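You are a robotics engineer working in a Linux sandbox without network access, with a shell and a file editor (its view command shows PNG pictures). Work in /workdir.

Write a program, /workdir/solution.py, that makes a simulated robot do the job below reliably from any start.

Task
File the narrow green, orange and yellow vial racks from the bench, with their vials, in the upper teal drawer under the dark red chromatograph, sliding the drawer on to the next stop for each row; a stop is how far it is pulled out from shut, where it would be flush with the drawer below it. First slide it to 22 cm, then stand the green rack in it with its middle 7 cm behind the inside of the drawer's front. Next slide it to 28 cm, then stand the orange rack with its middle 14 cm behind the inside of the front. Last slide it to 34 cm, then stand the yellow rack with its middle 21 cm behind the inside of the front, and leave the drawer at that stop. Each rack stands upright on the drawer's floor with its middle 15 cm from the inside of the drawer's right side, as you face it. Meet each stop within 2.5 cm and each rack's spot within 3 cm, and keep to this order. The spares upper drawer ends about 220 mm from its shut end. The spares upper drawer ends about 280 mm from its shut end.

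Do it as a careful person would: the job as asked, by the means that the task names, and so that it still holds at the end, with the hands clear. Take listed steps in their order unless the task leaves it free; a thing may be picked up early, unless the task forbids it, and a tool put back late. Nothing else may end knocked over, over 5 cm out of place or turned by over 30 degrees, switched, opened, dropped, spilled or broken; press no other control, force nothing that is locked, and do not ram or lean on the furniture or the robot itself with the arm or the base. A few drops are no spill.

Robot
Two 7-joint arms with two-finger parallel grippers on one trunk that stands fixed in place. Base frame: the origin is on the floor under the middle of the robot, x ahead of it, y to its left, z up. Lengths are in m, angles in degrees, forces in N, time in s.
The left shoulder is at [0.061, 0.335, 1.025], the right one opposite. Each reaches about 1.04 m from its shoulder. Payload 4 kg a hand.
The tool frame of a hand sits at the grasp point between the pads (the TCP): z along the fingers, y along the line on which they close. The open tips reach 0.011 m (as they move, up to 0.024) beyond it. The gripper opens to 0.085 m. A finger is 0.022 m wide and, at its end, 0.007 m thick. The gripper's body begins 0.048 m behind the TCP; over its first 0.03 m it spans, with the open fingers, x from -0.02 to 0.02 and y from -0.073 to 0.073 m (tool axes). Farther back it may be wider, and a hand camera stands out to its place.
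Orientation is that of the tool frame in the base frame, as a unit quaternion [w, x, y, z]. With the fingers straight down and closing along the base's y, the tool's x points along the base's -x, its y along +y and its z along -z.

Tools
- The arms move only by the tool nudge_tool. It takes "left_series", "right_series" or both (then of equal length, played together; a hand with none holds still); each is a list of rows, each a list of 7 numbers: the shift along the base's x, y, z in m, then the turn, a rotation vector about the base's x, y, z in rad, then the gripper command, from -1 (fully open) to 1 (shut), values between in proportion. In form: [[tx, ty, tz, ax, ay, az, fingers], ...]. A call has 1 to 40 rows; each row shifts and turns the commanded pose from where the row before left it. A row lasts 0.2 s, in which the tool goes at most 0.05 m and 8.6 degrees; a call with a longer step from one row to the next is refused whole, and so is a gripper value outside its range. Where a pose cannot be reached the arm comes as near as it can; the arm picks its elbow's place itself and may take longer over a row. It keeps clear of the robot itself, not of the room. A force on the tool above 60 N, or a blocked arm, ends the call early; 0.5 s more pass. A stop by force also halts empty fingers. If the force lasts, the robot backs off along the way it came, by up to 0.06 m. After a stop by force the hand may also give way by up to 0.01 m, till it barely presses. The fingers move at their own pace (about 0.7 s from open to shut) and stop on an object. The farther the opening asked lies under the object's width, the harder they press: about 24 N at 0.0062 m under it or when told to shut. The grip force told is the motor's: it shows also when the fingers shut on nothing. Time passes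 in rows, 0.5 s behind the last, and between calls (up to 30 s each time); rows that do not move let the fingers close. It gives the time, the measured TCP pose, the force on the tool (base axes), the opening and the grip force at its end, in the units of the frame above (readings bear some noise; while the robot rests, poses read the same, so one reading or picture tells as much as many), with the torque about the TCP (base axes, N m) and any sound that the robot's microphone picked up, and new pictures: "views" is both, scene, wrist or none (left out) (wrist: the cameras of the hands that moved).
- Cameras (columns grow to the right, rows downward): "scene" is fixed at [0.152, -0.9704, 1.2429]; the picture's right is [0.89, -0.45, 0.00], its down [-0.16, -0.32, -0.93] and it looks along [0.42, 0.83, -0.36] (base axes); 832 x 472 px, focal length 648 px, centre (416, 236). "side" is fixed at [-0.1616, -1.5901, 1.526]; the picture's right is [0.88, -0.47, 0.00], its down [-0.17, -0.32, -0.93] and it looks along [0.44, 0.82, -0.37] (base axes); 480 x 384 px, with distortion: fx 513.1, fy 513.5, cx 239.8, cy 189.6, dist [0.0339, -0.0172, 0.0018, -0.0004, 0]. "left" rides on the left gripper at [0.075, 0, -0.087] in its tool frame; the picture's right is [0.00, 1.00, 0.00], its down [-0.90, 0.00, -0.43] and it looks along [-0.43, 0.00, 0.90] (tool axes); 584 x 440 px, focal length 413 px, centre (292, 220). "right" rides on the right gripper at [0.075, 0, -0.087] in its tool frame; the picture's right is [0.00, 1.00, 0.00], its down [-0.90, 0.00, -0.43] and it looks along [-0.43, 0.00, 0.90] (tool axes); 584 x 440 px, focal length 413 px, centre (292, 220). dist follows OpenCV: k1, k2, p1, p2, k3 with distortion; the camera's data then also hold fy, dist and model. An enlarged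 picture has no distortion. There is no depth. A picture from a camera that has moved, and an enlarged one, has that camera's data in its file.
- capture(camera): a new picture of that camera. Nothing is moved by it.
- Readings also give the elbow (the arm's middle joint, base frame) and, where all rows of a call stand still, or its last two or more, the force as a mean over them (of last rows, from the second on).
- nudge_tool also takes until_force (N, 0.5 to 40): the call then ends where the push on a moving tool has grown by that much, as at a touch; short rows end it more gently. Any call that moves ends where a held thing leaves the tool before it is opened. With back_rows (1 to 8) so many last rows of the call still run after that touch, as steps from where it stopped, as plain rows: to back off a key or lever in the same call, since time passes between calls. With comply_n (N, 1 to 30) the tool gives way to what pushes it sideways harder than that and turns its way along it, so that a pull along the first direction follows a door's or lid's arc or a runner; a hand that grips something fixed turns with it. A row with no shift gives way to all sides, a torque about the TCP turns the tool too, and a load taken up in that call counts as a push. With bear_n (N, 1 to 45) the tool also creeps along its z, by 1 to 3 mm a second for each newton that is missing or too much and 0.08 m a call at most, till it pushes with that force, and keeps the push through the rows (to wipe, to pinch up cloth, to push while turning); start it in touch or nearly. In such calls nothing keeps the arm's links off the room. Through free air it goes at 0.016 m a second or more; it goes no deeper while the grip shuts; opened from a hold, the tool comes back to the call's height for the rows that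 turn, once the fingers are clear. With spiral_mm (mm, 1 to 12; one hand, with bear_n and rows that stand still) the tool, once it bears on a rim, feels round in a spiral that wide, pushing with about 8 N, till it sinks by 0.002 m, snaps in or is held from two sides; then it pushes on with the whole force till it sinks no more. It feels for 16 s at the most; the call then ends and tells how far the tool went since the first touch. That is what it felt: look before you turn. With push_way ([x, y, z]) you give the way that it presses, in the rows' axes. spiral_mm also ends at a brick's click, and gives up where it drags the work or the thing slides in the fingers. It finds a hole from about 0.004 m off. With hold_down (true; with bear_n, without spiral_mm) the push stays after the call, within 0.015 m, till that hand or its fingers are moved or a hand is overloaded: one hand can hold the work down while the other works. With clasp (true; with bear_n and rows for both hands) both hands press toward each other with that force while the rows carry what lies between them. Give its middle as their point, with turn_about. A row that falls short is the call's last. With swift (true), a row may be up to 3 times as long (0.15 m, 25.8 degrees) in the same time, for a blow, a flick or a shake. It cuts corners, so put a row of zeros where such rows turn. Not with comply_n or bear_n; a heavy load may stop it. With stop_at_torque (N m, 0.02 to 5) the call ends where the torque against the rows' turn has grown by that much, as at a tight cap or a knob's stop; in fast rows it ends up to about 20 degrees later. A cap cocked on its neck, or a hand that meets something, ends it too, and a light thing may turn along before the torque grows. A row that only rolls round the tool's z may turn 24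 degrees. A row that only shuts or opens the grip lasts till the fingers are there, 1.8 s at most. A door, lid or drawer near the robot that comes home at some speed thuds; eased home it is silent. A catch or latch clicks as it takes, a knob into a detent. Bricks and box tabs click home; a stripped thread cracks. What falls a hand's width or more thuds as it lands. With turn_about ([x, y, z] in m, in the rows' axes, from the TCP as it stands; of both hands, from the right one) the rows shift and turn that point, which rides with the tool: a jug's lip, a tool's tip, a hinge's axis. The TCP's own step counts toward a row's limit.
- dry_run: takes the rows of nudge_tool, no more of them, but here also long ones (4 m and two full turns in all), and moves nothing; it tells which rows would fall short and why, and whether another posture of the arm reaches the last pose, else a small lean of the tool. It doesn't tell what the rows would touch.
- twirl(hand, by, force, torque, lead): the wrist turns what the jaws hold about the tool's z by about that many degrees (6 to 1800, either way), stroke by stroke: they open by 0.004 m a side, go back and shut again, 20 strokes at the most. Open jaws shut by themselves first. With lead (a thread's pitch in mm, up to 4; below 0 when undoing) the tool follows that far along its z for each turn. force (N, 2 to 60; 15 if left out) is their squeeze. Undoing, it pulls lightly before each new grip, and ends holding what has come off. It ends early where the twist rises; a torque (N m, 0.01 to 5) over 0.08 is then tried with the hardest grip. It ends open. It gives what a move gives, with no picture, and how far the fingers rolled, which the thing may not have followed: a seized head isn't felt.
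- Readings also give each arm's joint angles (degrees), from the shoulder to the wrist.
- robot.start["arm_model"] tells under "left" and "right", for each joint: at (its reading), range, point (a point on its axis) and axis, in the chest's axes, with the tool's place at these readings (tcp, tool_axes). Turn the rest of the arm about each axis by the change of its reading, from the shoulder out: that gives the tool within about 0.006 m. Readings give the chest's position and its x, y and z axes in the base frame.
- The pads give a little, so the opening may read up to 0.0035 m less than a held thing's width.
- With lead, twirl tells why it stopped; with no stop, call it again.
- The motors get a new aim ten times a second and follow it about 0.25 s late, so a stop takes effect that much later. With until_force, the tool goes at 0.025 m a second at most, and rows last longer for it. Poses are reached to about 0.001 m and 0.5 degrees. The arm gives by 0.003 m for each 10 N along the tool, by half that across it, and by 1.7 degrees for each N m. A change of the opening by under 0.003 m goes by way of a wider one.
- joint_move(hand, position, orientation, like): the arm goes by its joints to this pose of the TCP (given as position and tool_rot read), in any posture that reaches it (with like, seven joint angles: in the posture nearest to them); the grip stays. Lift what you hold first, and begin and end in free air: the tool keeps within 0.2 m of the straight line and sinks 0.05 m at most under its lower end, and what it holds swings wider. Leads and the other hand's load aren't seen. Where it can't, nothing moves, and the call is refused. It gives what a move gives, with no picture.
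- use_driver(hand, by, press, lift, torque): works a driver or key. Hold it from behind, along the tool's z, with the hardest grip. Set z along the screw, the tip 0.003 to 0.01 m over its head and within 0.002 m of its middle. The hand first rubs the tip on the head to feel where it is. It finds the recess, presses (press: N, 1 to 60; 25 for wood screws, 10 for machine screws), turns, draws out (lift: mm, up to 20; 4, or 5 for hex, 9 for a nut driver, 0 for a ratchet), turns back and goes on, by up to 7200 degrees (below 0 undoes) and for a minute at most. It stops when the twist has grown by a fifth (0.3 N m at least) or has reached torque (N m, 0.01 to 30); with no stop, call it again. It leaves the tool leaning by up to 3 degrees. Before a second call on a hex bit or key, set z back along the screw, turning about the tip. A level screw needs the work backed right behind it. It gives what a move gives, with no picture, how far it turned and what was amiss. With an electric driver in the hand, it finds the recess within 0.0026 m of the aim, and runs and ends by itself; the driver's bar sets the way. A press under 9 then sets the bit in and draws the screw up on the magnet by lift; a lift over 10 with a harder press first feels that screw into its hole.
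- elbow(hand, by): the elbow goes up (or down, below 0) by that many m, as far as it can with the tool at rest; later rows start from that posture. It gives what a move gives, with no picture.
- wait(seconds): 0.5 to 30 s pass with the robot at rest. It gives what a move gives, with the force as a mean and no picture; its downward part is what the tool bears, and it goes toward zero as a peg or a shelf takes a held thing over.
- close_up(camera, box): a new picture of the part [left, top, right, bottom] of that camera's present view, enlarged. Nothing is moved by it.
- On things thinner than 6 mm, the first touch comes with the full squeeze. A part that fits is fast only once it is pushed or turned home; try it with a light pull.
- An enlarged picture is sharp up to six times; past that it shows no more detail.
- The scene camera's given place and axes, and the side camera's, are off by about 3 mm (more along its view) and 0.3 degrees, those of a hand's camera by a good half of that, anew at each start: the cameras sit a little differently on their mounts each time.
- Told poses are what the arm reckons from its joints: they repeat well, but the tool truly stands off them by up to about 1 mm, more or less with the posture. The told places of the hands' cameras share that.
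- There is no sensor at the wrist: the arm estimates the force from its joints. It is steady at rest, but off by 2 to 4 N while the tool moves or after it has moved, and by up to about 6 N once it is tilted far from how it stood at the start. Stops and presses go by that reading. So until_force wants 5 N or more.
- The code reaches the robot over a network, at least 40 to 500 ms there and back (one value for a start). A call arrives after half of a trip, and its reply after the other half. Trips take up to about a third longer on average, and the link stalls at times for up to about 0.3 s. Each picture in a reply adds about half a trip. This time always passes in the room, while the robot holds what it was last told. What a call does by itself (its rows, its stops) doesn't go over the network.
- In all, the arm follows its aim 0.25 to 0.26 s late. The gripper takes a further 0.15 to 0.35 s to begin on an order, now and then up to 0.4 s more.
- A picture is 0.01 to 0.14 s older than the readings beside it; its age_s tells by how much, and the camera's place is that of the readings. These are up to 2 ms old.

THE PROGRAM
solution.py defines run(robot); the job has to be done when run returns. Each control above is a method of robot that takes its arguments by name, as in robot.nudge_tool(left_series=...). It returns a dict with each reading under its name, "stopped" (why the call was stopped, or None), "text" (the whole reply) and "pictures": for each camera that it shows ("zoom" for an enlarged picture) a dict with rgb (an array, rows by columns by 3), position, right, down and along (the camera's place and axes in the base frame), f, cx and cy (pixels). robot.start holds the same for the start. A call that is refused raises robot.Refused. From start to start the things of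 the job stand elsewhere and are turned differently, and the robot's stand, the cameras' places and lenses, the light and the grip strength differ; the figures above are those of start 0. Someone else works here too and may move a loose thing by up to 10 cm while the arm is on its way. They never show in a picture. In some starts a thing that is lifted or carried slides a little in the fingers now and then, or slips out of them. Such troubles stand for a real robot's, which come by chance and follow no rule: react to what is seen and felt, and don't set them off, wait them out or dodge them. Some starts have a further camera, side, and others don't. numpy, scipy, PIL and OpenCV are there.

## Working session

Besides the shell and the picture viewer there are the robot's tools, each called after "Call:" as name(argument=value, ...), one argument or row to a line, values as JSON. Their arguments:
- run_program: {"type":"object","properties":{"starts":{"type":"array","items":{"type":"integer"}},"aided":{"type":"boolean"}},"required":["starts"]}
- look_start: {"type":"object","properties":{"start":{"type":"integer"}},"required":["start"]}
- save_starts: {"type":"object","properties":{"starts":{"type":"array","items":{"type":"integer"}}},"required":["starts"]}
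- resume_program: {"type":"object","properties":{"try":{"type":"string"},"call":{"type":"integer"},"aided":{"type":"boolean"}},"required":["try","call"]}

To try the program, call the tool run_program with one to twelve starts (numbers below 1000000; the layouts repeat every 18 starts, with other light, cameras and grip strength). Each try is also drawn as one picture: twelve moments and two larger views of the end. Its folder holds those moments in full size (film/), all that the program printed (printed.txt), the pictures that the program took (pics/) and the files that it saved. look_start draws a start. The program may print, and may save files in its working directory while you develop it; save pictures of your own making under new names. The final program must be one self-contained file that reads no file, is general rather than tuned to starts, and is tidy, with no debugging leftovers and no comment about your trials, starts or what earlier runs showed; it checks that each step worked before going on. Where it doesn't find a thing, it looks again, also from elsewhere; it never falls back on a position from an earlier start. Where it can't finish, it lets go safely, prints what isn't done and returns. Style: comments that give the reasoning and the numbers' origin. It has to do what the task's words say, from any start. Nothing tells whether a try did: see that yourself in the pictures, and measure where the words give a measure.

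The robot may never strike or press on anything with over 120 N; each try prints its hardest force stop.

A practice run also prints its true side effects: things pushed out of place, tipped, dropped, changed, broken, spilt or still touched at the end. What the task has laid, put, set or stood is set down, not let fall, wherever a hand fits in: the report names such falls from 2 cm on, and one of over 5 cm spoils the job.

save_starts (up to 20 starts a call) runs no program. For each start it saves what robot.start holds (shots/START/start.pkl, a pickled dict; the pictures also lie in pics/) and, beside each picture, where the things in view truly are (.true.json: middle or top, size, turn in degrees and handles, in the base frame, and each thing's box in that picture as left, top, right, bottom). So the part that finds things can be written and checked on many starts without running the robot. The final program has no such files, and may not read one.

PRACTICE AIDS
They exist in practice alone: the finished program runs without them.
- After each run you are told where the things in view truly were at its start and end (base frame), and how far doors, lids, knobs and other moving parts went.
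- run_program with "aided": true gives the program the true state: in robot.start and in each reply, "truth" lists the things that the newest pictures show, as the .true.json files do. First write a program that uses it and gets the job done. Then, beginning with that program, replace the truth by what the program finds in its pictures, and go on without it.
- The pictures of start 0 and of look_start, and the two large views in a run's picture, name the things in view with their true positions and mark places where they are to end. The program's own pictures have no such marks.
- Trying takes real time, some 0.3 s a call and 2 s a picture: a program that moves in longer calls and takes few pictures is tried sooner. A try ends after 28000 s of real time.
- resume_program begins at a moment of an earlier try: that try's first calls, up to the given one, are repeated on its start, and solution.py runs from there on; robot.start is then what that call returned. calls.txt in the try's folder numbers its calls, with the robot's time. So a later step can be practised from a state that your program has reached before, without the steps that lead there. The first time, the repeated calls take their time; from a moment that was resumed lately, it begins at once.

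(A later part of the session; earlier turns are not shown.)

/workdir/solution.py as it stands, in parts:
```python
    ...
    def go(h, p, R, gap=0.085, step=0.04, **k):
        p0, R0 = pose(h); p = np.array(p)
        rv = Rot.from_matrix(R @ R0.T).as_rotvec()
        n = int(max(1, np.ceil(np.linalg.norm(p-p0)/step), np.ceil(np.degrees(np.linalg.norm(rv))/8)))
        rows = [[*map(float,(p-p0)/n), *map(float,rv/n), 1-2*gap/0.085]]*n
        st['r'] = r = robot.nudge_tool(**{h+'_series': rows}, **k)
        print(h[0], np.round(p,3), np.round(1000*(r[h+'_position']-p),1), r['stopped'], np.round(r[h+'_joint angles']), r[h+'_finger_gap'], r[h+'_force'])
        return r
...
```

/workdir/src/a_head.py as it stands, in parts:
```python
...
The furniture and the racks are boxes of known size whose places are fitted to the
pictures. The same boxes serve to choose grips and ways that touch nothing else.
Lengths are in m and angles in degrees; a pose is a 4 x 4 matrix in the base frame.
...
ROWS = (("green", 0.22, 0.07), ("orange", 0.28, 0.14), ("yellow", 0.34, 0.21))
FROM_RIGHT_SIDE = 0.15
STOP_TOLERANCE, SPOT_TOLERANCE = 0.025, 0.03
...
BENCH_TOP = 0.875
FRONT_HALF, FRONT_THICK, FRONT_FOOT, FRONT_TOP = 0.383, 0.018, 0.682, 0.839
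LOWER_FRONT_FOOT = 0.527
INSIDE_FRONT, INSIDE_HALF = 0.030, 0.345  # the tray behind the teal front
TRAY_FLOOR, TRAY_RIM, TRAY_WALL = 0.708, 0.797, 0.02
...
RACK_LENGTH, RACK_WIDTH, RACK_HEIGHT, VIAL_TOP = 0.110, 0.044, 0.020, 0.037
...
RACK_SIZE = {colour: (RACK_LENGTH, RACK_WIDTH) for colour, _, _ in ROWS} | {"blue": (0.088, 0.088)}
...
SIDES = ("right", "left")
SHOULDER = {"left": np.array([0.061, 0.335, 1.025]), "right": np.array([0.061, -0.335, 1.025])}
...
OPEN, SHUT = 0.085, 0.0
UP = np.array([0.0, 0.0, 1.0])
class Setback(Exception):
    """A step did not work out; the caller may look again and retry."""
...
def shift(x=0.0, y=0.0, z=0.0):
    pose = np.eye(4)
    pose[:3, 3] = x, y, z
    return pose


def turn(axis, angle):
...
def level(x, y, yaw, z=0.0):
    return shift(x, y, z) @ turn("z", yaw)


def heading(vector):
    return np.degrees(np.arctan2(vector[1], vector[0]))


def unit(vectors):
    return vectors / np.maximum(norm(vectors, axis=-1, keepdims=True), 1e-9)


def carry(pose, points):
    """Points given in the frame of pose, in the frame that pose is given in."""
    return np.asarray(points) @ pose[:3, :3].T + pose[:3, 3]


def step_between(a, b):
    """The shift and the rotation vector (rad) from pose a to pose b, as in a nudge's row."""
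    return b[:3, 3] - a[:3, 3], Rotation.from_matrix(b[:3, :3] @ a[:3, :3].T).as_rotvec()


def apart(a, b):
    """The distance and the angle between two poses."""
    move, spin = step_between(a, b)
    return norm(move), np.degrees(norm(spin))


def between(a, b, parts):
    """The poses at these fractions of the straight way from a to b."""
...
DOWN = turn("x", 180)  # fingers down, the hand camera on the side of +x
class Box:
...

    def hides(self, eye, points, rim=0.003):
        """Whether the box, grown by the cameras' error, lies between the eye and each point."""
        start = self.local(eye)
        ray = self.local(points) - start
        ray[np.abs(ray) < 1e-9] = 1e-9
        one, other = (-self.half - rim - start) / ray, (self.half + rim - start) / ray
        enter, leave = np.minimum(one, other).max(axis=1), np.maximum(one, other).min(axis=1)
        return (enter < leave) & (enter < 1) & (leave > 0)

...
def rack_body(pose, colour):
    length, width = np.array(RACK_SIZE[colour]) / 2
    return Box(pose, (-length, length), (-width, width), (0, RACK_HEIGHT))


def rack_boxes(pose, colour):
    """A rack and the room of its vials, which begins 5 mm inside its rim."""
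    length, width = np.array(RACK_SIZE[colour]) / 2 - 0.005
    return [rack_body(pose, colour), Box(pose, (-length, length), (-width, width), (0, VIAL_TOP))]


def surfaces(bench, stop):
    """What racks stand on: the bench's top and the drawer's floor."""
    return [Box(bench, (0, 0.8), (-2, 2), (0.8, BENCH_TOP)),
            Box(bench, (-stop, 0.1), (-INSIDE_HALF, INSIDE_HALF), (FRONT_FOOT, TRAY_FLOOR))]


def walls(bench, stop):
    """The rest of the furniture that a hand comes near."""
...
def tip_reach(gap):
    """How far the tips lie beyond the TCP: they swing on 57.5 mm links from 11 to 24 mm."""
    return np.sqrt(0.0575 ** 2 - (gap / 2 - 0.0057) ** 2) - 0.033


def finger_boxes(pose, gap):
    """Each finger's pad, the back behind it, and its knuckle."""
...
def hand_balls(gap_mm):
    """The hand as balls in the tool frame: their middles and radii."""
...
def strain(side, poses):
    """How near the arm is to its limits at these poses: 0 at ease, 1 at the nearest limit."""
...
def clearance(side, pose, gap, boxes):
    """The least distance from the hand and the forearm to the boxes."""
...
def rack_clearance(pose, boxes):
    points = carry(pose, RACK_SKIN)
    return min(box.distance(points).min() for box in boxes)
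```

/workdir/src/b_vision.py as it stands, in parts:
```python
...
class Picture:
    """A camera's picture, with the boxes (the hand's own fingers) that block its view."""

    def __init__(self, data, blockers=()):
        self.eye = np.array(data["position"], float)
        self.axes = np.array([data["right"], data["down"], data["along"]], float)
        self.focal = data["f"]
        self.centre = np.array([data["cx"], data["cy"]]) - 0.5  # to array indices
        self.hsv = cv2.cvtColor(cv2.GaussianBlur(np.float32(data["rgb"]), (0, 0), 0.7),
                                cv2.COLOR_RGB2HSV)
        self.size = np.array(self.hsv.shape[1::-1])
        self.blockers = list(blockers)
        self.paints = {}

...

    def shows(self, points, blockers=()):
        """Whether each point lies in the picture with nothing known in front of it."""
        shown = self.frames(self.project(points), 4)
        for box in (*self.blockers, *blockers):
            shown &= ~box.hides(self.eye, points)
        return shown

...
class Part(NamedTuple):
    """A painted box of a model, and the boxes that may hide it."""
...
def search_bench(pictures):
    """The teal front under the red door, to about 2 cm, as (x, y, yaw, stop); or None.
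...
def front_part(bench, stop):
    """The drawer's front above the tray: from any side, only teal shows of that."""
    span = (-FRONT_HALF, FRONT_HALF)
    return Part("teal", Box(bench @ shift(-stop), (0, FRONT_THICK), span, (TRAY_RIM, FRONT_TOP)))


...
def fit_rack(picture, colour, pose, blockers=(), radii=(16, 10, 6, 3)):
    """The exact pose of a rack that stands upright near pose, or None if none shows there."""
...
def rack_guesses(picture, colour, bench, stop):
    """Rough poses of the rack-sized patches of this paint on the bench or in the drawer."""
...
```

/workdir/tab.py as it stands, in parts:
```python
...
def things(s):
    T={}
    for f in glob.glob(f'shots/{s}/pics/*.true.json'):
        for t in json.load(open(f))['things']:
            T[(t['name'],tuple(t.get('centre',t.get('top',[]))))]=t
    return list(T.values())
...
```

```bash
cd /workdir; cat > src/c_plan.py <<'E'
# ---------------------------------------------------------------------------- planning

FINGER_MARGIN = 0.0025  # a hand camera's error plus the arm's
WAY_MARGIN = 0.012  # for quick moves, which the arm follows less exactly
TIP_HEIGHT = 0.003  # of the fingers' lowest corner over what the rack stands on
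HOVER = 0.042  # lifts the fingers' tips 8 mm over the vials
LIFT = 0.016  # a rack is carried just clear of the bench


class Grip(NamedTuple):
    """A way to hold a rack across its width; the poses are the tool's in the rack's frame."""
    cost: float
    pose: np.ndarray
    held: np.ndarray  # once shut: fingers set askew turn the rack square to them
    gap: float  # to come in with
    loose: float  # to let go with


class Move(NamedTuple):
    """Taking a rack and bringing it to target."""
    side: str
    grip: Grip
    back: np.ndarray  # the shift from the grasp to where the hand comes in from
    target: np.ndarray
    slide: bool  # along what it stands on, only to get a better hold of it there


def make_grip(flip, along, pitch, roll, skew):
    """A grip at along from the middle, leaning along (pitch) and across (roll) the rack."""
    # The pads leave 5 mm a side, and 2 mm more on coming in. Askew they need more,
    # by the length of pad that lies below the rack's top.
    loose = RACK_WIDTH + 0.010 + RACK_HEIGHT * np.tan(np.radians(abs(roll)))
    lean, askew = np.radians(abs(pitch)), np.radians(abs(skew))
    pad = 0.022 * np.cos(lean) + (RACK_HEIGHT - TIP_HEIGHT) * np.tan(lean)
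    gap = min((loose + 0.004) / np.cos(askew) + pad * np.tan(askew), OPEN)
    tool = turn("x", roll) @ turn("y", pitch) @ DOWN @ shift(z=0.008 - tip_reach(RACK_WIDTH))
    corners = [(x, y * (opening / 2 + 0.007), tip_reach(opening))
               for x, y, opening in product((-0.011, 0.011), (-1, 1), (gap, RACK_WIDTH))]
    tool = shift(z=TIP_HEIGHT - carry(tool, corners)[:, 2].min()) @ tool
    middle = turn("z", flip) @ shift(along)
    cost = (along / 0.03) ** 2 + (pitch / 60) ** 2 + (roll / 12) ** 2 + (skew / 30) ** 2
    return Grip(cost, middle @ turn("z", skew) @ tool, middle @ tool, gap, loose)


@lru_cache(maxsize=None)
def grips(kind):
    """Square grips at the middle (plain), all that carry well (carry), or any (slide)."""
    def both(*sizes):
        return sorted({sign * size for size in sizes for sign in (-1, 1)})

    pitches = both(0, 10, 20, 30, 40, 50)
    families = [([0], pitches, both(0, 4), [0])]
    if kind != "plain":
        families = [([0], pitches, both(0, 4, 8), both(0, 10, 20, 28)),
                    (both(0.012, 0.024), pitches, both(0, 4, 8), [0])]
    if kind == "slide":
        # Down to the last 6 mm of an end: beside a wall no more of a rack may stand free.
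        families.append((both(0.032, *np.arange(0.04, 0.062, 0.0015)),
                         both(30, 45, 55, 65), [0], [0]))
    return [make_grip(*choice) for family in families for choice in product((0, 180), *family)]


def aim_camera(eyes, target, spins):
    """Tool poses that have the hand camera at eyes, with target in its free field of view."""
    along = unit(target - eyes)
    across = unit(np.cross(along, [1.0, 0, 1.0]))
    views = np.tile(np.eye(4), (len(eyes), 1, 1))
    views[:, :3] = np.stack([np.cross(across, along), across, along, eyes], axis=2)
    # The middle of what the fingers leave free lies 15 degrees off the tool's z.
    tool = inv(shift(0.075, 0, -0.087) @ turn("y", -15))
    views = views[:, None] @ np.array([turn("z", spin) for spin in spins])
    return views, views @ tool


class Room:
    """Where things were last seen, and what the arms can do among them."""

    def __init__(self, values):
        self.bench, self.stop = level(*values[:3]), values[3]
        self.racks = {}

    def on_bench(self, pose):
        """The place of a pose in the bench frame."""
        return carry(inv(self.bench), pose[:3, 3])

    def shifted(self, pose, x=0.0, y=0.0, z=0.0):
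        """The pose, shifted along the bench's axes."""
        return shift(*self.bench[:3, :3] @ [x, y, z]) @ pose

    def spot(self, depth):
        """A rack's place in the drawer. It lies along the front, as rows are only 7 cm apart."""
        return self.bench @ level(INSIDE_FRONT + depth - self.stop, FROM_RIGHT_SIDE - INSIDE_HALF,
                                  90, TRAY_FLOOR)

    def uprights(self, without=None):
        """The walls and the racks, but for the rack of this colour."""
        return walls(self.bench, self.stop) + [
            box for colour, pose in self.racks.items() if colour != without
            for box in rack_boxes(pose, colour)]

    def obstacles(self, without=None):
        return surfaces(self.bench, self.stop) + self.uprights(without)

    def way_out(self, side, grasp, gap, colour, rack, margin=FINGER_MARGIN, ease=1.0):
        """The shift by which the open hand gets clear of a rack at this pose, or None."""
        if clearance(side, grasp, RACK_WIDTH, self.uprights(colour)) < margin:
            return None
        near = surfaces(self.bench, self.stop) + rack_boxes(rack, colour)
        for back in (shift(z=HOVER), shift(*-0.05 * grasp[:3, 2])):
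            poses = between(grasp, back @ grasp, (0, 0.2, 0.5, 1))
            if strain(side, poses).max() < ease and all(
                    clearance(side, pose, gap, self.uprights(colour)) >= margin
                    and clearance(side, pose, gap, near) >= min(margin, FINGER_MARGIN)
                    for pose in poses):
                return back
        return None

    def holds(self, colour, rack, kind, margin=FINGER_MARGIN, ease=1.0):
        """The ways (side, grip, way out) to take a rack at this pose, the best first."""
        choices = grips(kind)
        grasps = rack @ np.array([grip.pose for grip in choices])
        ranked = []
        for side in SIDES:
            loads = strain(side, grasps)
            ranked += [(choices[i].cost + loads[i] ** 2, side, i) for i in np.flatnonzero(loads < ease)]
        room = min(rack_clearance(rack, self.uprights(colour)) - 0.0005, FINGER_MARGIN)
        for _, side, i in sorted(ranked):
            grip = choices[i]
            back = self.way_out(side, grasps[i], grip.gap, colour, rack, margin, ease)
            if back is not None and rack_clearance(grasps[i] @ inv(grip.held),
                                                   self.uprights(colour)) >= room:
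                yield side, grip, back

    def can_lower(self, side, place, gap, colour, margin=FINGER_MARGIN):
        """Whether the hand gets straight down to this pose in the drawer, and up again."""
        poses = between(place, shift(z=BENCH_TOP + HOVER - TRAY_FLOOR) @ place, np.linspace(0, 1, 9))
        return strain(side, poses).max() < 1 and all(
            clearance(side, pose, gap, self.obstacles(colour)) >= margin for pose in poses)

    def carrying_moves(self, colour, rack, spot, kind="carry", **limits):
        """The ways to carry a rack from this pose straight to its spot, the best first."""
        for side, grip, back in self.holds(colour, rack, kind, **limits):
            # Either end may point either way; the hand turns as little as it can.
            targets = sorted((spot, spot @ turn("z", 180)),
                             key=lambda target: apart(rack @ grip.pose, target @ grip.held)[1]
                             + 90 * strain(side, target @ grip.held))
            for target in targets:
                if self.can_lower(side, target @ grip.held, grip.loose, colour):
                    yield Move(side, grip, back, target, False)

    def sliding_moves(self, colour, spot):
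        """The ways to slide a rack to where a plain grip can take it, the shortest first."""
        rack, others = self.racks[colour], self.uprights(colour)
        holds = list(islice(self.holds(colour, rack, "slide"), 30))
        room = min(rack_clearance(rack, others) - 0.0005, FINGER_MARGIN)
        steps = 0.015 * np.arange(-7, 8)
        changes = product(steps, steps, range(-75, 76, 15)) if holds else ()
        for x, y, yaw in sorted(changes, key=lambda change: norm(np.multiply(change, (1, 1, 0.001)))):
            target = self.shifted(rack, x, y) @ turn("z", yaw)
            overhangs = rack[2, 3] > TRAY_RIM and self.on_bench(target)[0] < 0.045
            if overhangs or rack_clearance(target, others) < 0.02 or not next(
                    self.carrying_moves(colour, target, spot, "plain", margin=0.007, ease=0.9), None):
                continue
            for side, grip, back in holds:
                way = between(rack @ grip.pose, target @ grip.held, np.linspace(0.1, 1, 10))
                if (strain(side, way).max() < 1
                        and self.way_out(side, way[-1], grip.loose, colour, target) is not None
                        and all(clearance(side, pose, RACK_WIDTH, others) >= FINGER_MARGIN
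                                and rack_clearance(pose @ inv(grip.held), others) >= room
                                for pose in way)):
                    yield Move(side, grip, back, target, True)
                    break

    def drawer_holds(self, stop, gap):
        """Ways (side, pose) to pinch the front's top edge and slide it to stop, the best first.

        The edge, not the handle: pulled out, the handle lies too near the trunk for a hand.
        """
        ranked = []
        # The lock in the front's middle is left free. The tips go 20 mm below the top.
        for side, y, yaw, pitch, roll in product(SIDES, np.arange(-0.3, 0.31, 0.04), (90, -90),
                                                 (0, -15, 15, -30, 30), (2, 5)):
            if abs(y) > 0.04:
                pinch = (self.bench @ shift(FRONT_THICK / 2 - self.stop, y, FRONT_TOP - 0.01)
                         @ turn("y", -roll) @ turn("z", yaw) @ turn("y", pitch) @ DOWN
                         @ shift(z=0.01 - tip_reach(FRONT_THICK)))
                poses = np.array([self.shifted(pinch, x, 0, z)
                                  for x, z in product((0, self.stop - stop), (0, 0.06))])
                load = strain(side, poses).max()
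                if load < 1:
                    ranked.append((load ** 2 + y ** 2 + (pitch / 90) ** 2, side, poses))
        fixed = self.uprights()[2:] + surfaces(self.bench, self.stop)  # all but the front itself
        for _, side, poses in sorted(ranked, key=lambda entry: entry[0]):
            if all(clearance(side, pose, gap, fixed) > WAY_MARGIN for pose in poses):
                yield side, poses[0]

    def viewpoints(self, points, eye, favoured):
        """Ways (side, pose) to see all these points from near eye (bench frame), the best first."""
        points = carry(self.bench, points)
        offsets = 0.06 * np.array(list(product(range(-4, 5), repeat=3)))
        eyes = carry(self.bench, eye + offsets)
        views, poses = aim_camera(eyes, points.mean(axis=0), range(0, 360, 20))
        seen = (points - eyes[:, None])[:, None] @ views[..., :3, :3]
        # The field that the fingers leave free spans 35 by 66 degrees.
        framed = (np.abs(seen[..., :2]) < seen[..., 2:] * [0.31, 0.65]).all(axis=(2, 3))
        ranked = []
        for side in SIDES:
            loads = strain(side, poses)
            costs = loads ** 2 + (norm(offsets, axis=1)[:, None] / 0.15) ** 2 + (side != favoured)
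            ranked += [(costs[i, j], side, i, j) for i, j in np.argwhere(framed & (loads < 0.9))]
        furniture = surfaces(self.bench, self.stop) + walls(self.bench, self.stop)
        for _, side, i, j in sorted(ranked):
            if (clearance(side, poses[i, j], OPEN, self.obstacles()) > 0.04
                    and not any(box.hides(eyes[i], points, -0.003).any() for box in furniture)):
                yield side, poses[i, j]

    def rests(self, side):
        """Poses beside the trunk where an idle hand is out of the way, the best first."""
        outward = np.sign(SHOULDER[side][1])
        for angle in (40, 20, 60, 0):
            pose = level(*SHOULDER[side][:2], outward * angle, 1.12) @ shift(0.32) @ DOWN
            if clearance(side, pose, OPEN, self.obstacles()) > 0.04:
                yield side, pose

    def route(self, side, start, goal, gap, colour=None, held=None):
        """The poses of a free way from start to goal, or None; held: the grip on a carried rack."""
        boxes = self.obstacles(colour)

        def room(pose):
            hand = clearance(side, pose, gap, boxes)
            return hand if held is None else min(hand, rack_clearance(pose @ inv(held), boxes))

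        # Near its ends the way may be as tight as those are themselves.
        ends = [(end[:3, 3], room(end) - 0.001) for end in (start, goal)]
        most = max(1.0, strain(side, start) + 0.03)

        def free(a, b):
            distance, angle = apart(a, b)
            poses = between(a, b, np.linspace(1, 0, int(distance / 0.012 + angle / 5) + 2))
            return strain(side, poses).max() <= most and all(
                room(pose) >= min([WAY_MARGIN] + [tight for place, tight in ends
                                                  if norm(pose[:3, 3] - place) < 0.07])
                for pose in poses)

        nodes = [start, goal, *self.waypoints(side, start, goal, upright=held is not None)]
        queue, reached = [(0.0, 0.0, [0])], set()
        while queue:  # A*, which checks a leg only when it is the most promising one
            _, length, way = heapq.heappop(queue)
            if way[-1] in reached or len(way) > 1 and not free(nodes[way[-2]], nodes[way[-1]]):
                continue
            if way[-1] == 1:
                return [nodes[i] for i in way[1:]]
            reached.add(way[-1])
            for i in set(range(len(nodes))) - reached:
                longer = length + 0.03 + np.dot(apart(nodes[way[-1]], nodes[i]), (1, 0.001))
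                heapq.heappush(queue, (longer + apart(nodes[i], goal)[0], longer, way + [i]))
        return None

    def waypoints(self, side, start, goal, upright):
        """Poses to go by: above and before both ends, turned like either end or plainly down."""
        places = []
        for end in (start, goal):
            x, _, z = self.on_bench(end)
            changes = ((0, 0), (0, 0.035), (0, max(0.95 - z, 0.08)),
                       (min(-0.14 - x, -0.03), 0), (min(-0.17 - x, 0), 1.03 - z))
            places += [self.shifted(end, dx, 0, dz)[:3, 3] for dx, dz in changes]
        for place in places:
            poses = [shift(*(place - end[:3, 3])) @ end for end in (start, goal)]
            if not upright:
                poses.append(shift(*place) @ turn("z", heading(place - SHOULDER[side])) @ DOWN)
            yield from (pose for pose in poses if strain(side, pose) < 1)


E
cat > src/d_job.py <<'E'
# ------------------------------------------------------------------------------ moving

# The longest shift and turn of a row (0.2 s).
BRISK, STEADY, SLOW, CREEP = (0.04, 8), (0.02, 5), (0.008, 2), (0.001, 1)


class Arm:
    """One arm: its readings, its camera, and moves in straight lines."""

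    def __init__(self, robot, readings, side):
        self.robot, self.readings, self.side = robot, readings, side
        self.aim = self.pose
        self.opening = OPEN  # as last asked for

    @property
    def pose(self):
        w, x, y, z = self.readings[f"{self.side}_tool_rot"]
        pose = shift(*self.readings[f"{self.side}_position"])
        pose[:3, :3] = Rotation.from_quat([x, y, z, w]).as_matrix()
        return pose

    @property
    def gap(self):
        return self.readings[f"{self.side}_finger_gap"]

    def grips(self, width):
        """Whether the shut fingers hold something this wide; the pads give by up to 3.5 mm."""
        return self.opening == SHUT and -0.005 < self.gap - width < 0.006

    def row(self, a, b):
        return [*map(float, np.concatenate(step_between(a, b))), float(1 - 2 * self.opening / OPEN)]

    def play(self, poses, **options):
        """Go through the poses, a row each. Tells why that ended early, or None."""
        for first in range(0, len(poses), 40):
            part = [self.aim, *poses[first:first + 40]]
            rows = [self.row(a, b) for a, b in zip(part, part[1:])]
            reply = self.robot.nudge_tool(**{f"{self.side}_series": rows}, **options)
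            self.readings.update(reply)
            distance, angle = apart(self.pose, part[-1])
            if reply["stopped"] or distance > 0.008 or angle > 4:
                self.aim = self.pose
                return reply["stopped"] or "it fell short"
            self.aim = part[-1]
        return None

    def try_line(self, goal, pace, **options):
        """Go straight to goal, starting and ending softly. Tells why it ended early, or None."""
        count = int(np.ceil(max(np.divide(apart(self.aim, goal), pace)))) + 1
        steps = np.minimum(np.arange(1, count + 1), np.arange(count, 0, -1)).clip(max=2)
        return self.play(between(self.aim, goal, np.cumsum(steps) / steps.sum()), **options)

    def line(self, goal, pace, **options):
        trouble = self.try_line(goal, pace, **options)
        if trouble:
            raise Setback(f"the {self.side} hand did not get through: {trouble}")

    def fingers(self, opening):
        if opening != self.opening:
            self.opening = opening
            self.play([self.aim] * 2)

    def reaches(self, poses):
        """Whether the robot's own control finds that it can go through these poses."""
        rows = [self.row(a, b) for a, b in zip([self.aim, *poses], poses)]
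        return "fall short" not in self.robot.dry_run(**{f"{self.side}_series": rows})["text"]

    def picture(self):
        reply = self.robot.capture(camera=self.side)
        return Picture(reply["pictures"][self.side], finger_boxes(self.pose, self.gap))

    def draw_back(self, height):
        """Go toward the own shoulder and up, which leads away from whatever the robot faces."""
        out = (self.aim[:3, 3] - SHOULDER[self.side]) * [1, 1, 0]
        place = SHOULDER[self.side] * [1, 1, 0] + min(norm(out), 0.33) * unit(out) + height * UP
        self.try_line(shift(*(place - self.aim[:3, 3])) @ self.aim, BRISK)

    def unwind(self, most=180):
        """Roll the last joint toward the middle of its range, by so many degrees at most."""
        model = self.robot.start["arm_model"][self.side]
        sense = np.sign(np.dot(model["axis"][6], model["tool_axes"][2]))
        angle = np.clip(-sense * self.readings[f"{self.side}_joint angles"][6], -most, most)
        self.try_line(self.aim @ turn("z", angle), BRISK)


# ----------------------------------------------------------------------------- the job

class Job:
    def __init__(self, robot):
        self.robot = robot
        readings = dict(robot.start)
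        self.arms = {side: Arm(robot, readings, side) for side in SIDES}
        self.arm = self.arms["right"]  # the one at work; the other rests
        self.room = None
        self.taken_at = None  # the tool's pose where it took what it holds

    # -- getting about

    def reach(self, side, goal, gap, then=()):
        """Bring an empty hand to goal, if it can get there and on through the poses of then."""
        arm = self.arms[side]
        way = self.room.route(side, arm.aim, goal, gap)
        if way is None:
            return False
        if arm is not self.arm:
            self.rest()
            self.arm = arm
        if not arm.reaches([*way, *then]):
            return False
        arm.opening = gap
        for pose in way:
            arm.line(pose, BRISK)
        return True

    def rest(self):
        if not any(self.reach(side, pose, OPEN) for side, pose in self.room.rests(self.arm.side)):
            raise Setback(f"no free way for the {self.arm.side} hand to its rest")

    def look(self, points, eye):
        """A hand camera's picture of these points from near eye (bench frame), or None."""
        for side, pose in islice(self.room.viewpoints(points, eye, self.arm.side), 12):
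            if self.reach(side, pose, OPEN):
                return self.arm.picture()
        return None

    # -- the drawer

    def find_bench(self):
        """Find the furniture roughly from afar, then exactly from near."""
        pictures = []
        for height, roll in ((1.2, 0), (1.3, 0), (1.3, 35)):
            for arm in self.arms.values():
                arm.draw_back(height)
                arm.unwind(roll)
            pictures += [arm.picture() for arm in self.arms.values()]
            scene = Picture(self.robot.capture(camera="scene")["pictures"]["scene"])
            values = search_bench([scene, *pictures])
            if values is not None:
                break
        else:
            raise Setback("no teal drawer under a dark red chromatograph was seen")
        leeway = (0.02, 0.03, 2, 0.02)
        values = fit_outlines(pictures, drawer_parts, values, leeway).values
        self.room = Room(values)
        for side in ("left", "right"):
            self.arm = self.arms[side]
            self.arm.unwind()
            self.rest()

        # The lower front from before it, then each end of the upper one from above.
        front, stop = [], values[3]
        for y in (-0.2, 0.2):
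            front.append(([(0, y, LOWER_FRONT_FOOT), (0, y, LOWER_FRONT_FOOT + 0.02),
                           (-stop, y, FRONT_TOP)], (-0.3 - stop, y, 1.02)))
            end = np.sign(y) * FRONT_HALF
            front.append(([(-stop, end, FRONT_TOP), (-stop, y, FRONT_TOP)], (-stop, end, 1.12)))
        for count, view in enumerate(front, 1):
            pictures += filter(None, [self.look(*view)])
            if count >= 2:
                fit = fit_outlines(pictures, drawer_parts, values, leeway, (24, 16, 10, 6, 3, 3))
                if fit.share > 0.4 and (fit.spread < (0.001, 0.0005, 0.1, 0.001)).all():
                    self.room = Room(fit.values)
                    print(f"The drawer stands {100 * self.room.stop:.1f} cm out.")
                    return
        raise Setback("the drawer's place could not be measured")

    def measure_stop(self, picture):
        """Read from a picture of the front how far the drawer stands out; False if it can't."""
        fit = fit_outlines([picture], lambda values: [front_part(self.room.bench, values[0])],
                           [self.room.stop], [0.03], (40, 16, 8, 4))
        good = fit.share > 0.3 and fit.spread[0] < 0.001
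        if good:
            self.room.stop = fit.values[0]
        return good

    def check_stop(self):
        for y, before in product((-0.2, 0.15), (0.03, 0.12)):
            x = -self.room.stop
            picture = self.look([(x, y - 0.05, FRONT_TOP), (x, y + 0.05, FRONT_TOP)],
                                (x - before, y, 1.15))
            if picture and self.measure_stop(picture):
                return
        raise Setback("the drawer's front was not seen")

    def slide_drawer(self, stop):
        """One go at bringing the drawer to stop. True if it is then seen to be there."""
        gap = FRONT_THICK + 0.022
        for side, pinch in islice(self.room.drawer_holds(stop, gap), 12):
            there = self.room.shifted(pinch, self.room.stop - stop)
            if self.reach(side, shift(z=0.06) @ pinch, gap, [pinch, there, shift(z=0.06) @ there]):
                break
        else:
            raise Setback("no hand gets at the drawer's front")
        arm = self.arm
        arm.line(pinch, SLOW, until_force=12)
        arm.fingers(SHUT)
        if not arm.grips(FRONT_THICK):
            raise Setback("the fingers missed the drawer's front")
        try:
            # It runs with some 3 N; far more means that something is caught.
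            arm.line(there, SLOW, until_force=25)
        finally:
            self.room.stop += self.room.on_bench(pinch)[0] - self.room.on_bench(arm.pose)[0]
        arm.fingers(gap)
        arm.line(shift(z=0.06) @ there, STEADY)
        self.check_stop()
        return abs(self.room.stop - stop) < STOP_TOLERANCE / 3

    # -- the racks

    def note_racks(self, picture, colours):
        """Enter those of these racks that the picture shows standing; returns their colours."""
        room, seen = self.room, []
        blockers = surfaces(room.bench, room.stop) + walls(room.bench, room.stop)
        for colour in colours:
            for guess in rack_guesses(picture, colour, room.bench, room.stop):
                pose = fit_rack(picture, colour, guess, blockers)
                if pose is not None:
                    room.racks[colour] = pose
                    seen.append(colour)
                    break
        return seen

    def find_rack(self, colour):
        """Look for a rack on the bench and in the drawer, first where it was last."""
        def patch(xs, ys, height, eye_x, eye_z):
            return list(product(xs, ys, [height + 0.005])), (eye_x, np.mean(ys), eye_z)

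        inside = (INSIDE_FRONT + 0.04 - self.room.stop, -0.06)
        bench = [patch((0.01, 0.25), (-0.5, -0.1), BENCH_TOP, 0.0, 1.25),
                 patch((0.01, 0.3), (-0.7, -0.35), BENCH_TOP, -0.05, 1.28),
                 patch((0.0, 0.3), (-0.3, -0.09), BENCH_TOP, -0.1, 1.28)]
        drawer = [patch(inside, (-0.28, -0.1), TRAY_FLOOR, -0.12, 1.1),
                  patch((-0.1, 0.0), (-0.33, 0.05), TRAY_FLOOR, -0.18, 1.15)]
        last = self.room.racks.get(colour)
        for view in drawer + bench if last is not None and last[2, 3] < TRAY_RIM else bench + drawer:
            picture = self.look(*view)
            if picture and colour in self.note_racks(picture, RACK_SIZE):
                return
        raise Setback(f"the {colour} rack was not seen standing anywhere")

    def miss(self, colour, depth):
        """How far a rack stands from its spot."""
        return apart(self.room.racks[colour], self.room.spot(depth))[0]

    def hover_over(self, colour, depth):
        """Choose how to move a rack and bring the open hand before it."""
        rack, spot = self.room.racks[colour], self.room.spot(depth)
        for moves in (self.room.carrying_moves(colour, rack, spot),
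                      self.room.sliding_moves(colour, spot)):
            for move in islice(moves, 12):
                grasp, place = rack @ move.grip.pose, move.target @ move.grip.held
                onward = [] if move.slide else self.carrying_way(colour, move, grasp, move.grip.held)
                if onward is not None and self.reach(move.side, move.back @ grasp, move.grip.gap,
                                                     [grasp, *onward, place]):
                    return move
        raise Setback(f"no hand gets at the {colour} rack")

    def carrying_way(self, colour, move, grasp, held):
        """The way for a lifted rack to above its spot, or None."""
        lifted = shift(z=LIFT) @ grasp
        height = max((lifted @ inv(held))[2, 3] - TRAY_FLOOR, VIAL_TOP + LIFT)
        over = shift(z=height) @ move.target @ held
        # Where it can, it goes along the bench till the drawer, not the floor, lies before it.
        beside = self.room.shifted(lifted, y=max(0.08 - INSIDE_HALF - self.room.on_bench(grasp)[1], 0))
        for ends in ((lifted, beside, over), (lifted, over)):
            legs = [self.room.route(move.side, a, b, RACK_WIDTH, colour, held)
                    for a, b in zip(ends, ends[1:])]
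            if all(legs):
                return [lifted, *sum(legs, [])]
        return None

    def take(self, colour, depth):
        """Shut the fingers on a rack, after a last look from right before it."""
        for _ in range(4):
            move = self.hover_over(colour, depth)
            expected, picture = self.room.racks[colour], self.arm.picture()
            rack = fit_rack(picture, colour, expected, radii=(30, 16, 8, 4))
            if rack is None:
                raise Setback(f"the {colour} rack is no longer where it was seen")
            self.room.racks[colour] = rack
            grasp = rack @ move.grip.pose
            if (np.less(apart(expected, rack), (0.012, 8)).all() and self.room.way_out(
                    move.side, grasp, move.grip.gap, colour, rack, 0.001, 1.05) is not None):
                break
        else:
            raise Setback(f"no grip fits the {colour} rack")
        self.arm.line(move.back @ grasp, STEADY)
        touched = self.arm.try_line(grasp, SLOW, until_force=8)
        if touched and apart(self.arm.pose, grasp)[0] > 0.004:
            self.arm.line(move.back @ grasp, STEADY)
            raise Setback(f"the hand met something on its way in to the {colour} rack")
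        self.taken_at = self.arm.aim
        self.arm.fingers(SHUT)
        if not self.arm.grips(RACK_WIDTH):
            self.arm.fingers(move.grip.gap)
            self.arm.line(move.back @ grasp, STEADY)
            raise Setback(f"the fingers did not close on the {colour} rack's sides")
        return move

    def slide_rack(self, colour, move):
        place = move.target @ move.grip.held
        self.arm.line(shift(z=0.001) @ place, SLOW, until_force=12)
        self.room.racks[colour] = move.target
        self.arm.fingers(move.grip.loose)
        self.arm.line(self.room.way_out(move.side, place, move.grip.loose, colour, move.target)
                      @ place, STEADY)

    def check_hold(self, colour):
        if not self.arm.grips(RACK_WIDTH):
            raise Setback(f"the {colour} rack slipped out of the fingers")

    def measure_hold(self, colour, held):
        """The tool's pose in the frame of the held rack, which may have slid or tipped."""
        self.check_hold(colour)
        rack = self.arm.pose @ inv(held)

        def slip(values):
            return shift(*values[:3]) @ turn("y", values[3]) @ turn("z", values[4])

        fit = fit_outlines([self.arm.picture()],
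                           lambda values: [Part(colour, rack_body(rack @ slip(values), colour))],
                           np.zeros(5), (0.02, 0.002, 0.003, 5, 2), (70, 40, 20, 10, 5))
        return inv(slip(fit.values)) @ held if fit.share > 0.5 else held

    def carry_rack(self, colour, move):
        """Carry the held rack to its spot, set it down by feel, and let go."""
        arm, held = self.arm, move.grip.held
        way = self.carrying_way(colour, move, arm.aim, held)
        if way is None:
            raise Setback(f"no free way to carry the {colour} rack")
        for pose in way:
            arm.line(pose, STEADY)
            self.check_hold(colour)
        self.room.racks[colour] = move.target
        for height in (VIAL_TOP + LIFT, 0.012):
            held = self.measure_hold(colour, held)
            above = (arm.pose @ inv(held))[2, 3] - TRAY_FLOOR
            arm.line(shift(z=above) @ move.target @ held, STEADY)
            arm.line(shift(z=height) @ move.target @ held, STEADY)
        self.check_hold(colour)
        if not arm.try_line(shift(z=-0.015) @ move.target @ held, CREEP, until_force=6):
            raise Setback(f"no floor was felt under the {colour} rack")
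        arm.fingers(move.grip.loose)
        self.rise()

    def file_rack(self, colour, depth):
        """Look for a rack; True if it stands at its spot, else one go at bringing it there."""
        self.find_rack(colour)
        if self.miss(colour, depth) < SPOT_TOLERANCE / 2:
            return True
        move = self.take(colour, depth)
        if move.slide:
            self.slide_rack(colour, move)
        else:
            self.carry_rack(colour, move)
        return False

    # -- when something goes wrong

    def rise(self):
        """Lift the hand straight up till its tips are above the vials on the bench."""
        lowest = carry(self.arm.aim, hand_balls(round(1000 * self.arm.gap))[0])[:, 2].min()
        if lowest < BENCH_TOP + HOVER:
            self.arm.try_line(shift(z=BENCH_TOP + HOVER - lowest) @ self.arm.aim, STEADY)

    def let_go(self):
        """Put a held rack back where it was taken, open the fingers and lift the hand."""
        arm = self.arm
        if arm.grips(RACK_WIDTH):
            self.rise()
            arm.try_line(shift(z=arm.aim[2, 3] - self.taken_at[2, 3]) @ self.taken_at, STEADY)
            arm.try_line(shift(z=-0.003) @ self.taken_at, SLOW, until_force=6)
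        if arm.opening == SHUT and arm.gap > 0.003:
            arm.fingers(min(arm.gap + 0.012, OPEN))
        self.rise()

    def persist(self, step, *arguments):
        """Repeat a step till it finds its work done."""
        for _ in range(10):
            try:
                if step(*arguments):
                    return
            except (Setback, self.robot.Refused) as setback:
                print(f"Setback: {setback}.")
                self.let_go()
        raise Setback("ten goes were not enough")


def run(robot):
    job = Job(robot)
    steps = [("find the drawer", job.find_bench, ())]
    for colour, stop, depth in ROWS:
        steps += [(f"slide the drawer to {100 * stop:.0f} cm", job.persist, (job.slide_drawer, stop)),
                  (f"file the {colour} rack", job.persist, (job.file_rack, colour, depth))]
    steps.append(("take the hands clear", job.rest, ()))
    for index, (name, step, arguments) in enumerate(steps):
        try:
            step(*arguments)
        except (Setback, robot.Refused) as setback:
            print(f"Stopped: {setback}. Not done: {'; '.join(left for left, _, _ in steps[index:])}.")
            return
        print(f"Done: {name}.")
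E
python3 - <<'E'
import re
p='src/b_vision.py'; s=open(p).read()
s=s.replace("""        for box in (*self.blockers, *blockers):
            shown &= ~box.hides(self.eye, points)
""","""        # The fingers are grown by the camera's error. The furniture is shrunk a little,
        # so that it doesn't hide the foot of what stands on it.
        for boxes, rim in ((self.fingers, 0.003), (furniture, -0.001)):
            for box in boxes:
                shown &= ~box.hides(self.eye, points, rim)
""").replace("def shows(self, points, blockers=()):","def shows(self, points, furniture):").replace("def __init__(self, data, blockers=()):","def __init__(self, data, fingers=()):").replace("self.blockers = list(blockers)","self.fingers = fingers")
open(p,'w').write(s)
p='src/a_head.py'; s=open(p).read()
s=s.replace("def hides(self, eye, points, rim=0.003):","def hides(self, eye, points, rim):").replace("grown by the cameras' error, lies","grown by rim, lies")
open(p,'w').write(s)
E
cat > src/z_dev.py <<'E'


# ---- development logging only
import pickle, time, traceback
np.set_printoptions(precision=4, suppress=True, linewidth=200)
_run = run
_LOG = []
def _log(*a): _LOG.append(' '.join(map(str, a)))
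_print = print
def print(*a):
    _log(*a)
    if not str(a[0]).startswith('Done'): _print(*a)
_fit = fit_outlines
def fit_outlines(pictures, model, *a, **k):
    f = _fit(pictures, model, *a, **k)
    _log('   fit', model(f.values)[0].colour, f.values, f.spread, round(f.share, 2), model(f.values)[0].box.pose[:3, 3])
    return f
class _Spy:
    def __init__(self, robot):
        self._r = robot; self.start = robot.start; self.Refused = robot.Refused; self.n = 0; self.pics = []; self.last = dict(robot.start)
    def __getattr__(self, name):
        def call(**k):
            self.n += 1
            r = getattr(self._r, name)(**k)
            if name == 'nudge_tool':
                self.last = r
                h = 'left' if 'left_series' in k else 'right'
                _log(self.n, r['t'], h[0], len(k[h+'_series']), r[h+'_position'], [round(x) for x in r[h+'_joint angles']], r[h+'_finger_gap'], r[h+'_force'], (r['stopped'] or '')[:150], *[l for l in r['text'].split('\n') if 'sound' in l or 'heard' in l])
            elif name == 'dry_run':
                if 'short' in r['text']: _log(self.n, 'DRY', r['text'][:250])
            elif name == 'capture':
                c = k['camera']
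                self.pics.append(dict(n=self.n, camera=c, truth=r.get('truth'), readings={a: b for a, b in self.last.items() if a.startswith(c + '_')}))
                _log(self.n, 'PIC', c, [(t['centre'], t.get('yaw'), t.get('tilt')) if 'now' not in t else t['now'] for t in r.get('truth') or [] if t['name'] in ('vial rack', 'spares upper drawer') and 'centre' in t])
            return r
        return call
def run(robot):
    spy = _Spy(robot); t = time.process_time()
    try:
        _run(spy)
    except Exception:
        print(traceback.format_exc())
    _print('cpu', round(time.process_time() - t))
    open('log.txt', 'w').write('\n'.join(_LOG) + '\n')
    pickle.dump(spy.pics, open('meta.pkl', 'wb'))
E
cat > build.sh <<'E'
cd /workdir; cat src/[a-e]*.py > sol_dev.py
if [ "$1" = final ]; then cp sol_dev.py solution.py; else cat sol_dev.py src/z_dev.py > solution.py; fi
E
sh build.sh
cat > t_plan.py <<'E'
import sys,time
from sol_dev import *
from tab import things
def desc(m):
    g=m.grip; z=g.held[:3,2]
    return f"{m.side[0]} {'SLIDE' if m.slide else ''} c{g.cost:.2f} p{np.degrees(np.arctan2(z[0],-z[2])):.0f} r{np.degrees(np.arcsin(z[1])):.0f} s{apart(g.pose,g.held)[1]:.0f} a{1000*carry(g.held,[0,0,.014])[0]:.0f}"
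def sim(room):
    out=[]
    for c,stop,depth in ROWS:
        d=next(room.drawer_holds(stop,.04),None); out.append('D'+(d[0][0] if d else 'NONE'))
        room.stop=stop; spot=room.spot(depth)
        for k in range(3):
            m=next(room.carrying_moves(c,room.racks[c],spot),None) or next(room.sliding_moves(c,spot),None)
            if m is None: out.append('NONE'); room.racks[c]=spot; break
            out.append('['+desc(m)+(' '+str(np.round(room.on_bench(m.target)[:2],3))+f'{apart(m.target,room.racks[c])[1]:.0f}' if m.slide else '')+']'); room.racks[c]=m.target
            if not m.slide: break
    return ' '.join(out)
if __name__=='__main__':
  for s in map(int,sys.argv[1:]):
    T=things(s)
    dr=[t for t in T if t['name']=='spares upper drawer' and 'handles' in t][0]
    u=-unit(np.array(dr['axis'])); h=np.array(dr['handles'][0])+.108*u
    room=Room([*h[:2],heading(u),.08])
    r=sorted([level(*t['centre'][:2],t['yaw'],.875) for t in T if t['name']=='vial rack'],key=lambda p:-room.on_bench(p)[1])
    room.racks=dict(zip(('green','orange','yellow'),r)); room.racks['blue']=room.bench@level(.2,-.149,-3,.875)
    t=time.time(); print(s,h[:2],sim(room),round(time.time()-t,1))
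E
python3 t_plan.py $(seq 0 17)
```

```text
Still running in the background as job /tmp/bash_jobs.1000/360f8ad0f685 (pid 1190).
```

```bash
cd /workdir; kill -INT -- -$(cat /tmp/bash_jobs.1000/360f8ad0f685/pid); sleep 2; kill -- -$(cat /tmp/bash_jobs.1000/360f8ad0f685/pid) 2>/dev/null; cat /tmp/bash_jobs.1000/360f8ad0f685/stdout; tail -20 /tmp/bash_jobs.1000/360f8ad0f685/stderr | cut -c1-150
```

```text
0 [ 0.65  -0.061] Dr [r  c0.47 p10 r8 s0 a-0] Dr NONE Dr NONE 492.4
            self.carrying_moves(colour, target, spot, "plain", margin=0.007, ease=0.9), None):
            ^^^^^^^^^^^^^^^^^^^^^^^^^^^^^^^^^^^^^^^^^^^^^^^^^^^^^^^^^^^^^^^^^^^^^^^^^^^^^^^^^
  File "/workdir/sol_dev.py", line 638, in carrying_moves
    targets = sorted((spot, spot @ turn("z", 180)),
                     key=lambda target: apart(rack @ grip.pose, target @ grip.held)[1]
                     + 90 * strain(side, target @ grip.held))
  File "/workdir/sol_dev.py", line 639, in <lambda>
    key=lambda target: apart(rack @ grip.pose, target @ grip.held)[1]
                       ~~~~~^^^^^^^^^^^^^^^^^^^^^^^^^^^^^^^^^^^^^^
  File "/workdir/sol_dev.py", line 91, in apart
    move, spin = step_between(a, b)
                 ~~~~~~~~~~~~^^^^^^
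  File "/workdir/sol_dev.py", line 86, in step_between
    return b[:3, 3] - a[:3, 3], Rotation.from_matrix(b[:3, :3] @ a[:3, :3].T).as_rotvec()
                                ~~~~~~~~~~~~~~~~~~~~^^^^^^^^^^^^^^^^^^^^^^^^^
  File "scipy/spatial/transform/_rotation.pyx", line 1151, in scipy.spatial.transform._rotation.Rotation.from_matrix
    if not (np.all(np.isfinite(atol)) and np.all(np.isfinite(rtol))):
                   ~~~~~~~~~~~^^^^^^
KeyboardInterrupt
```

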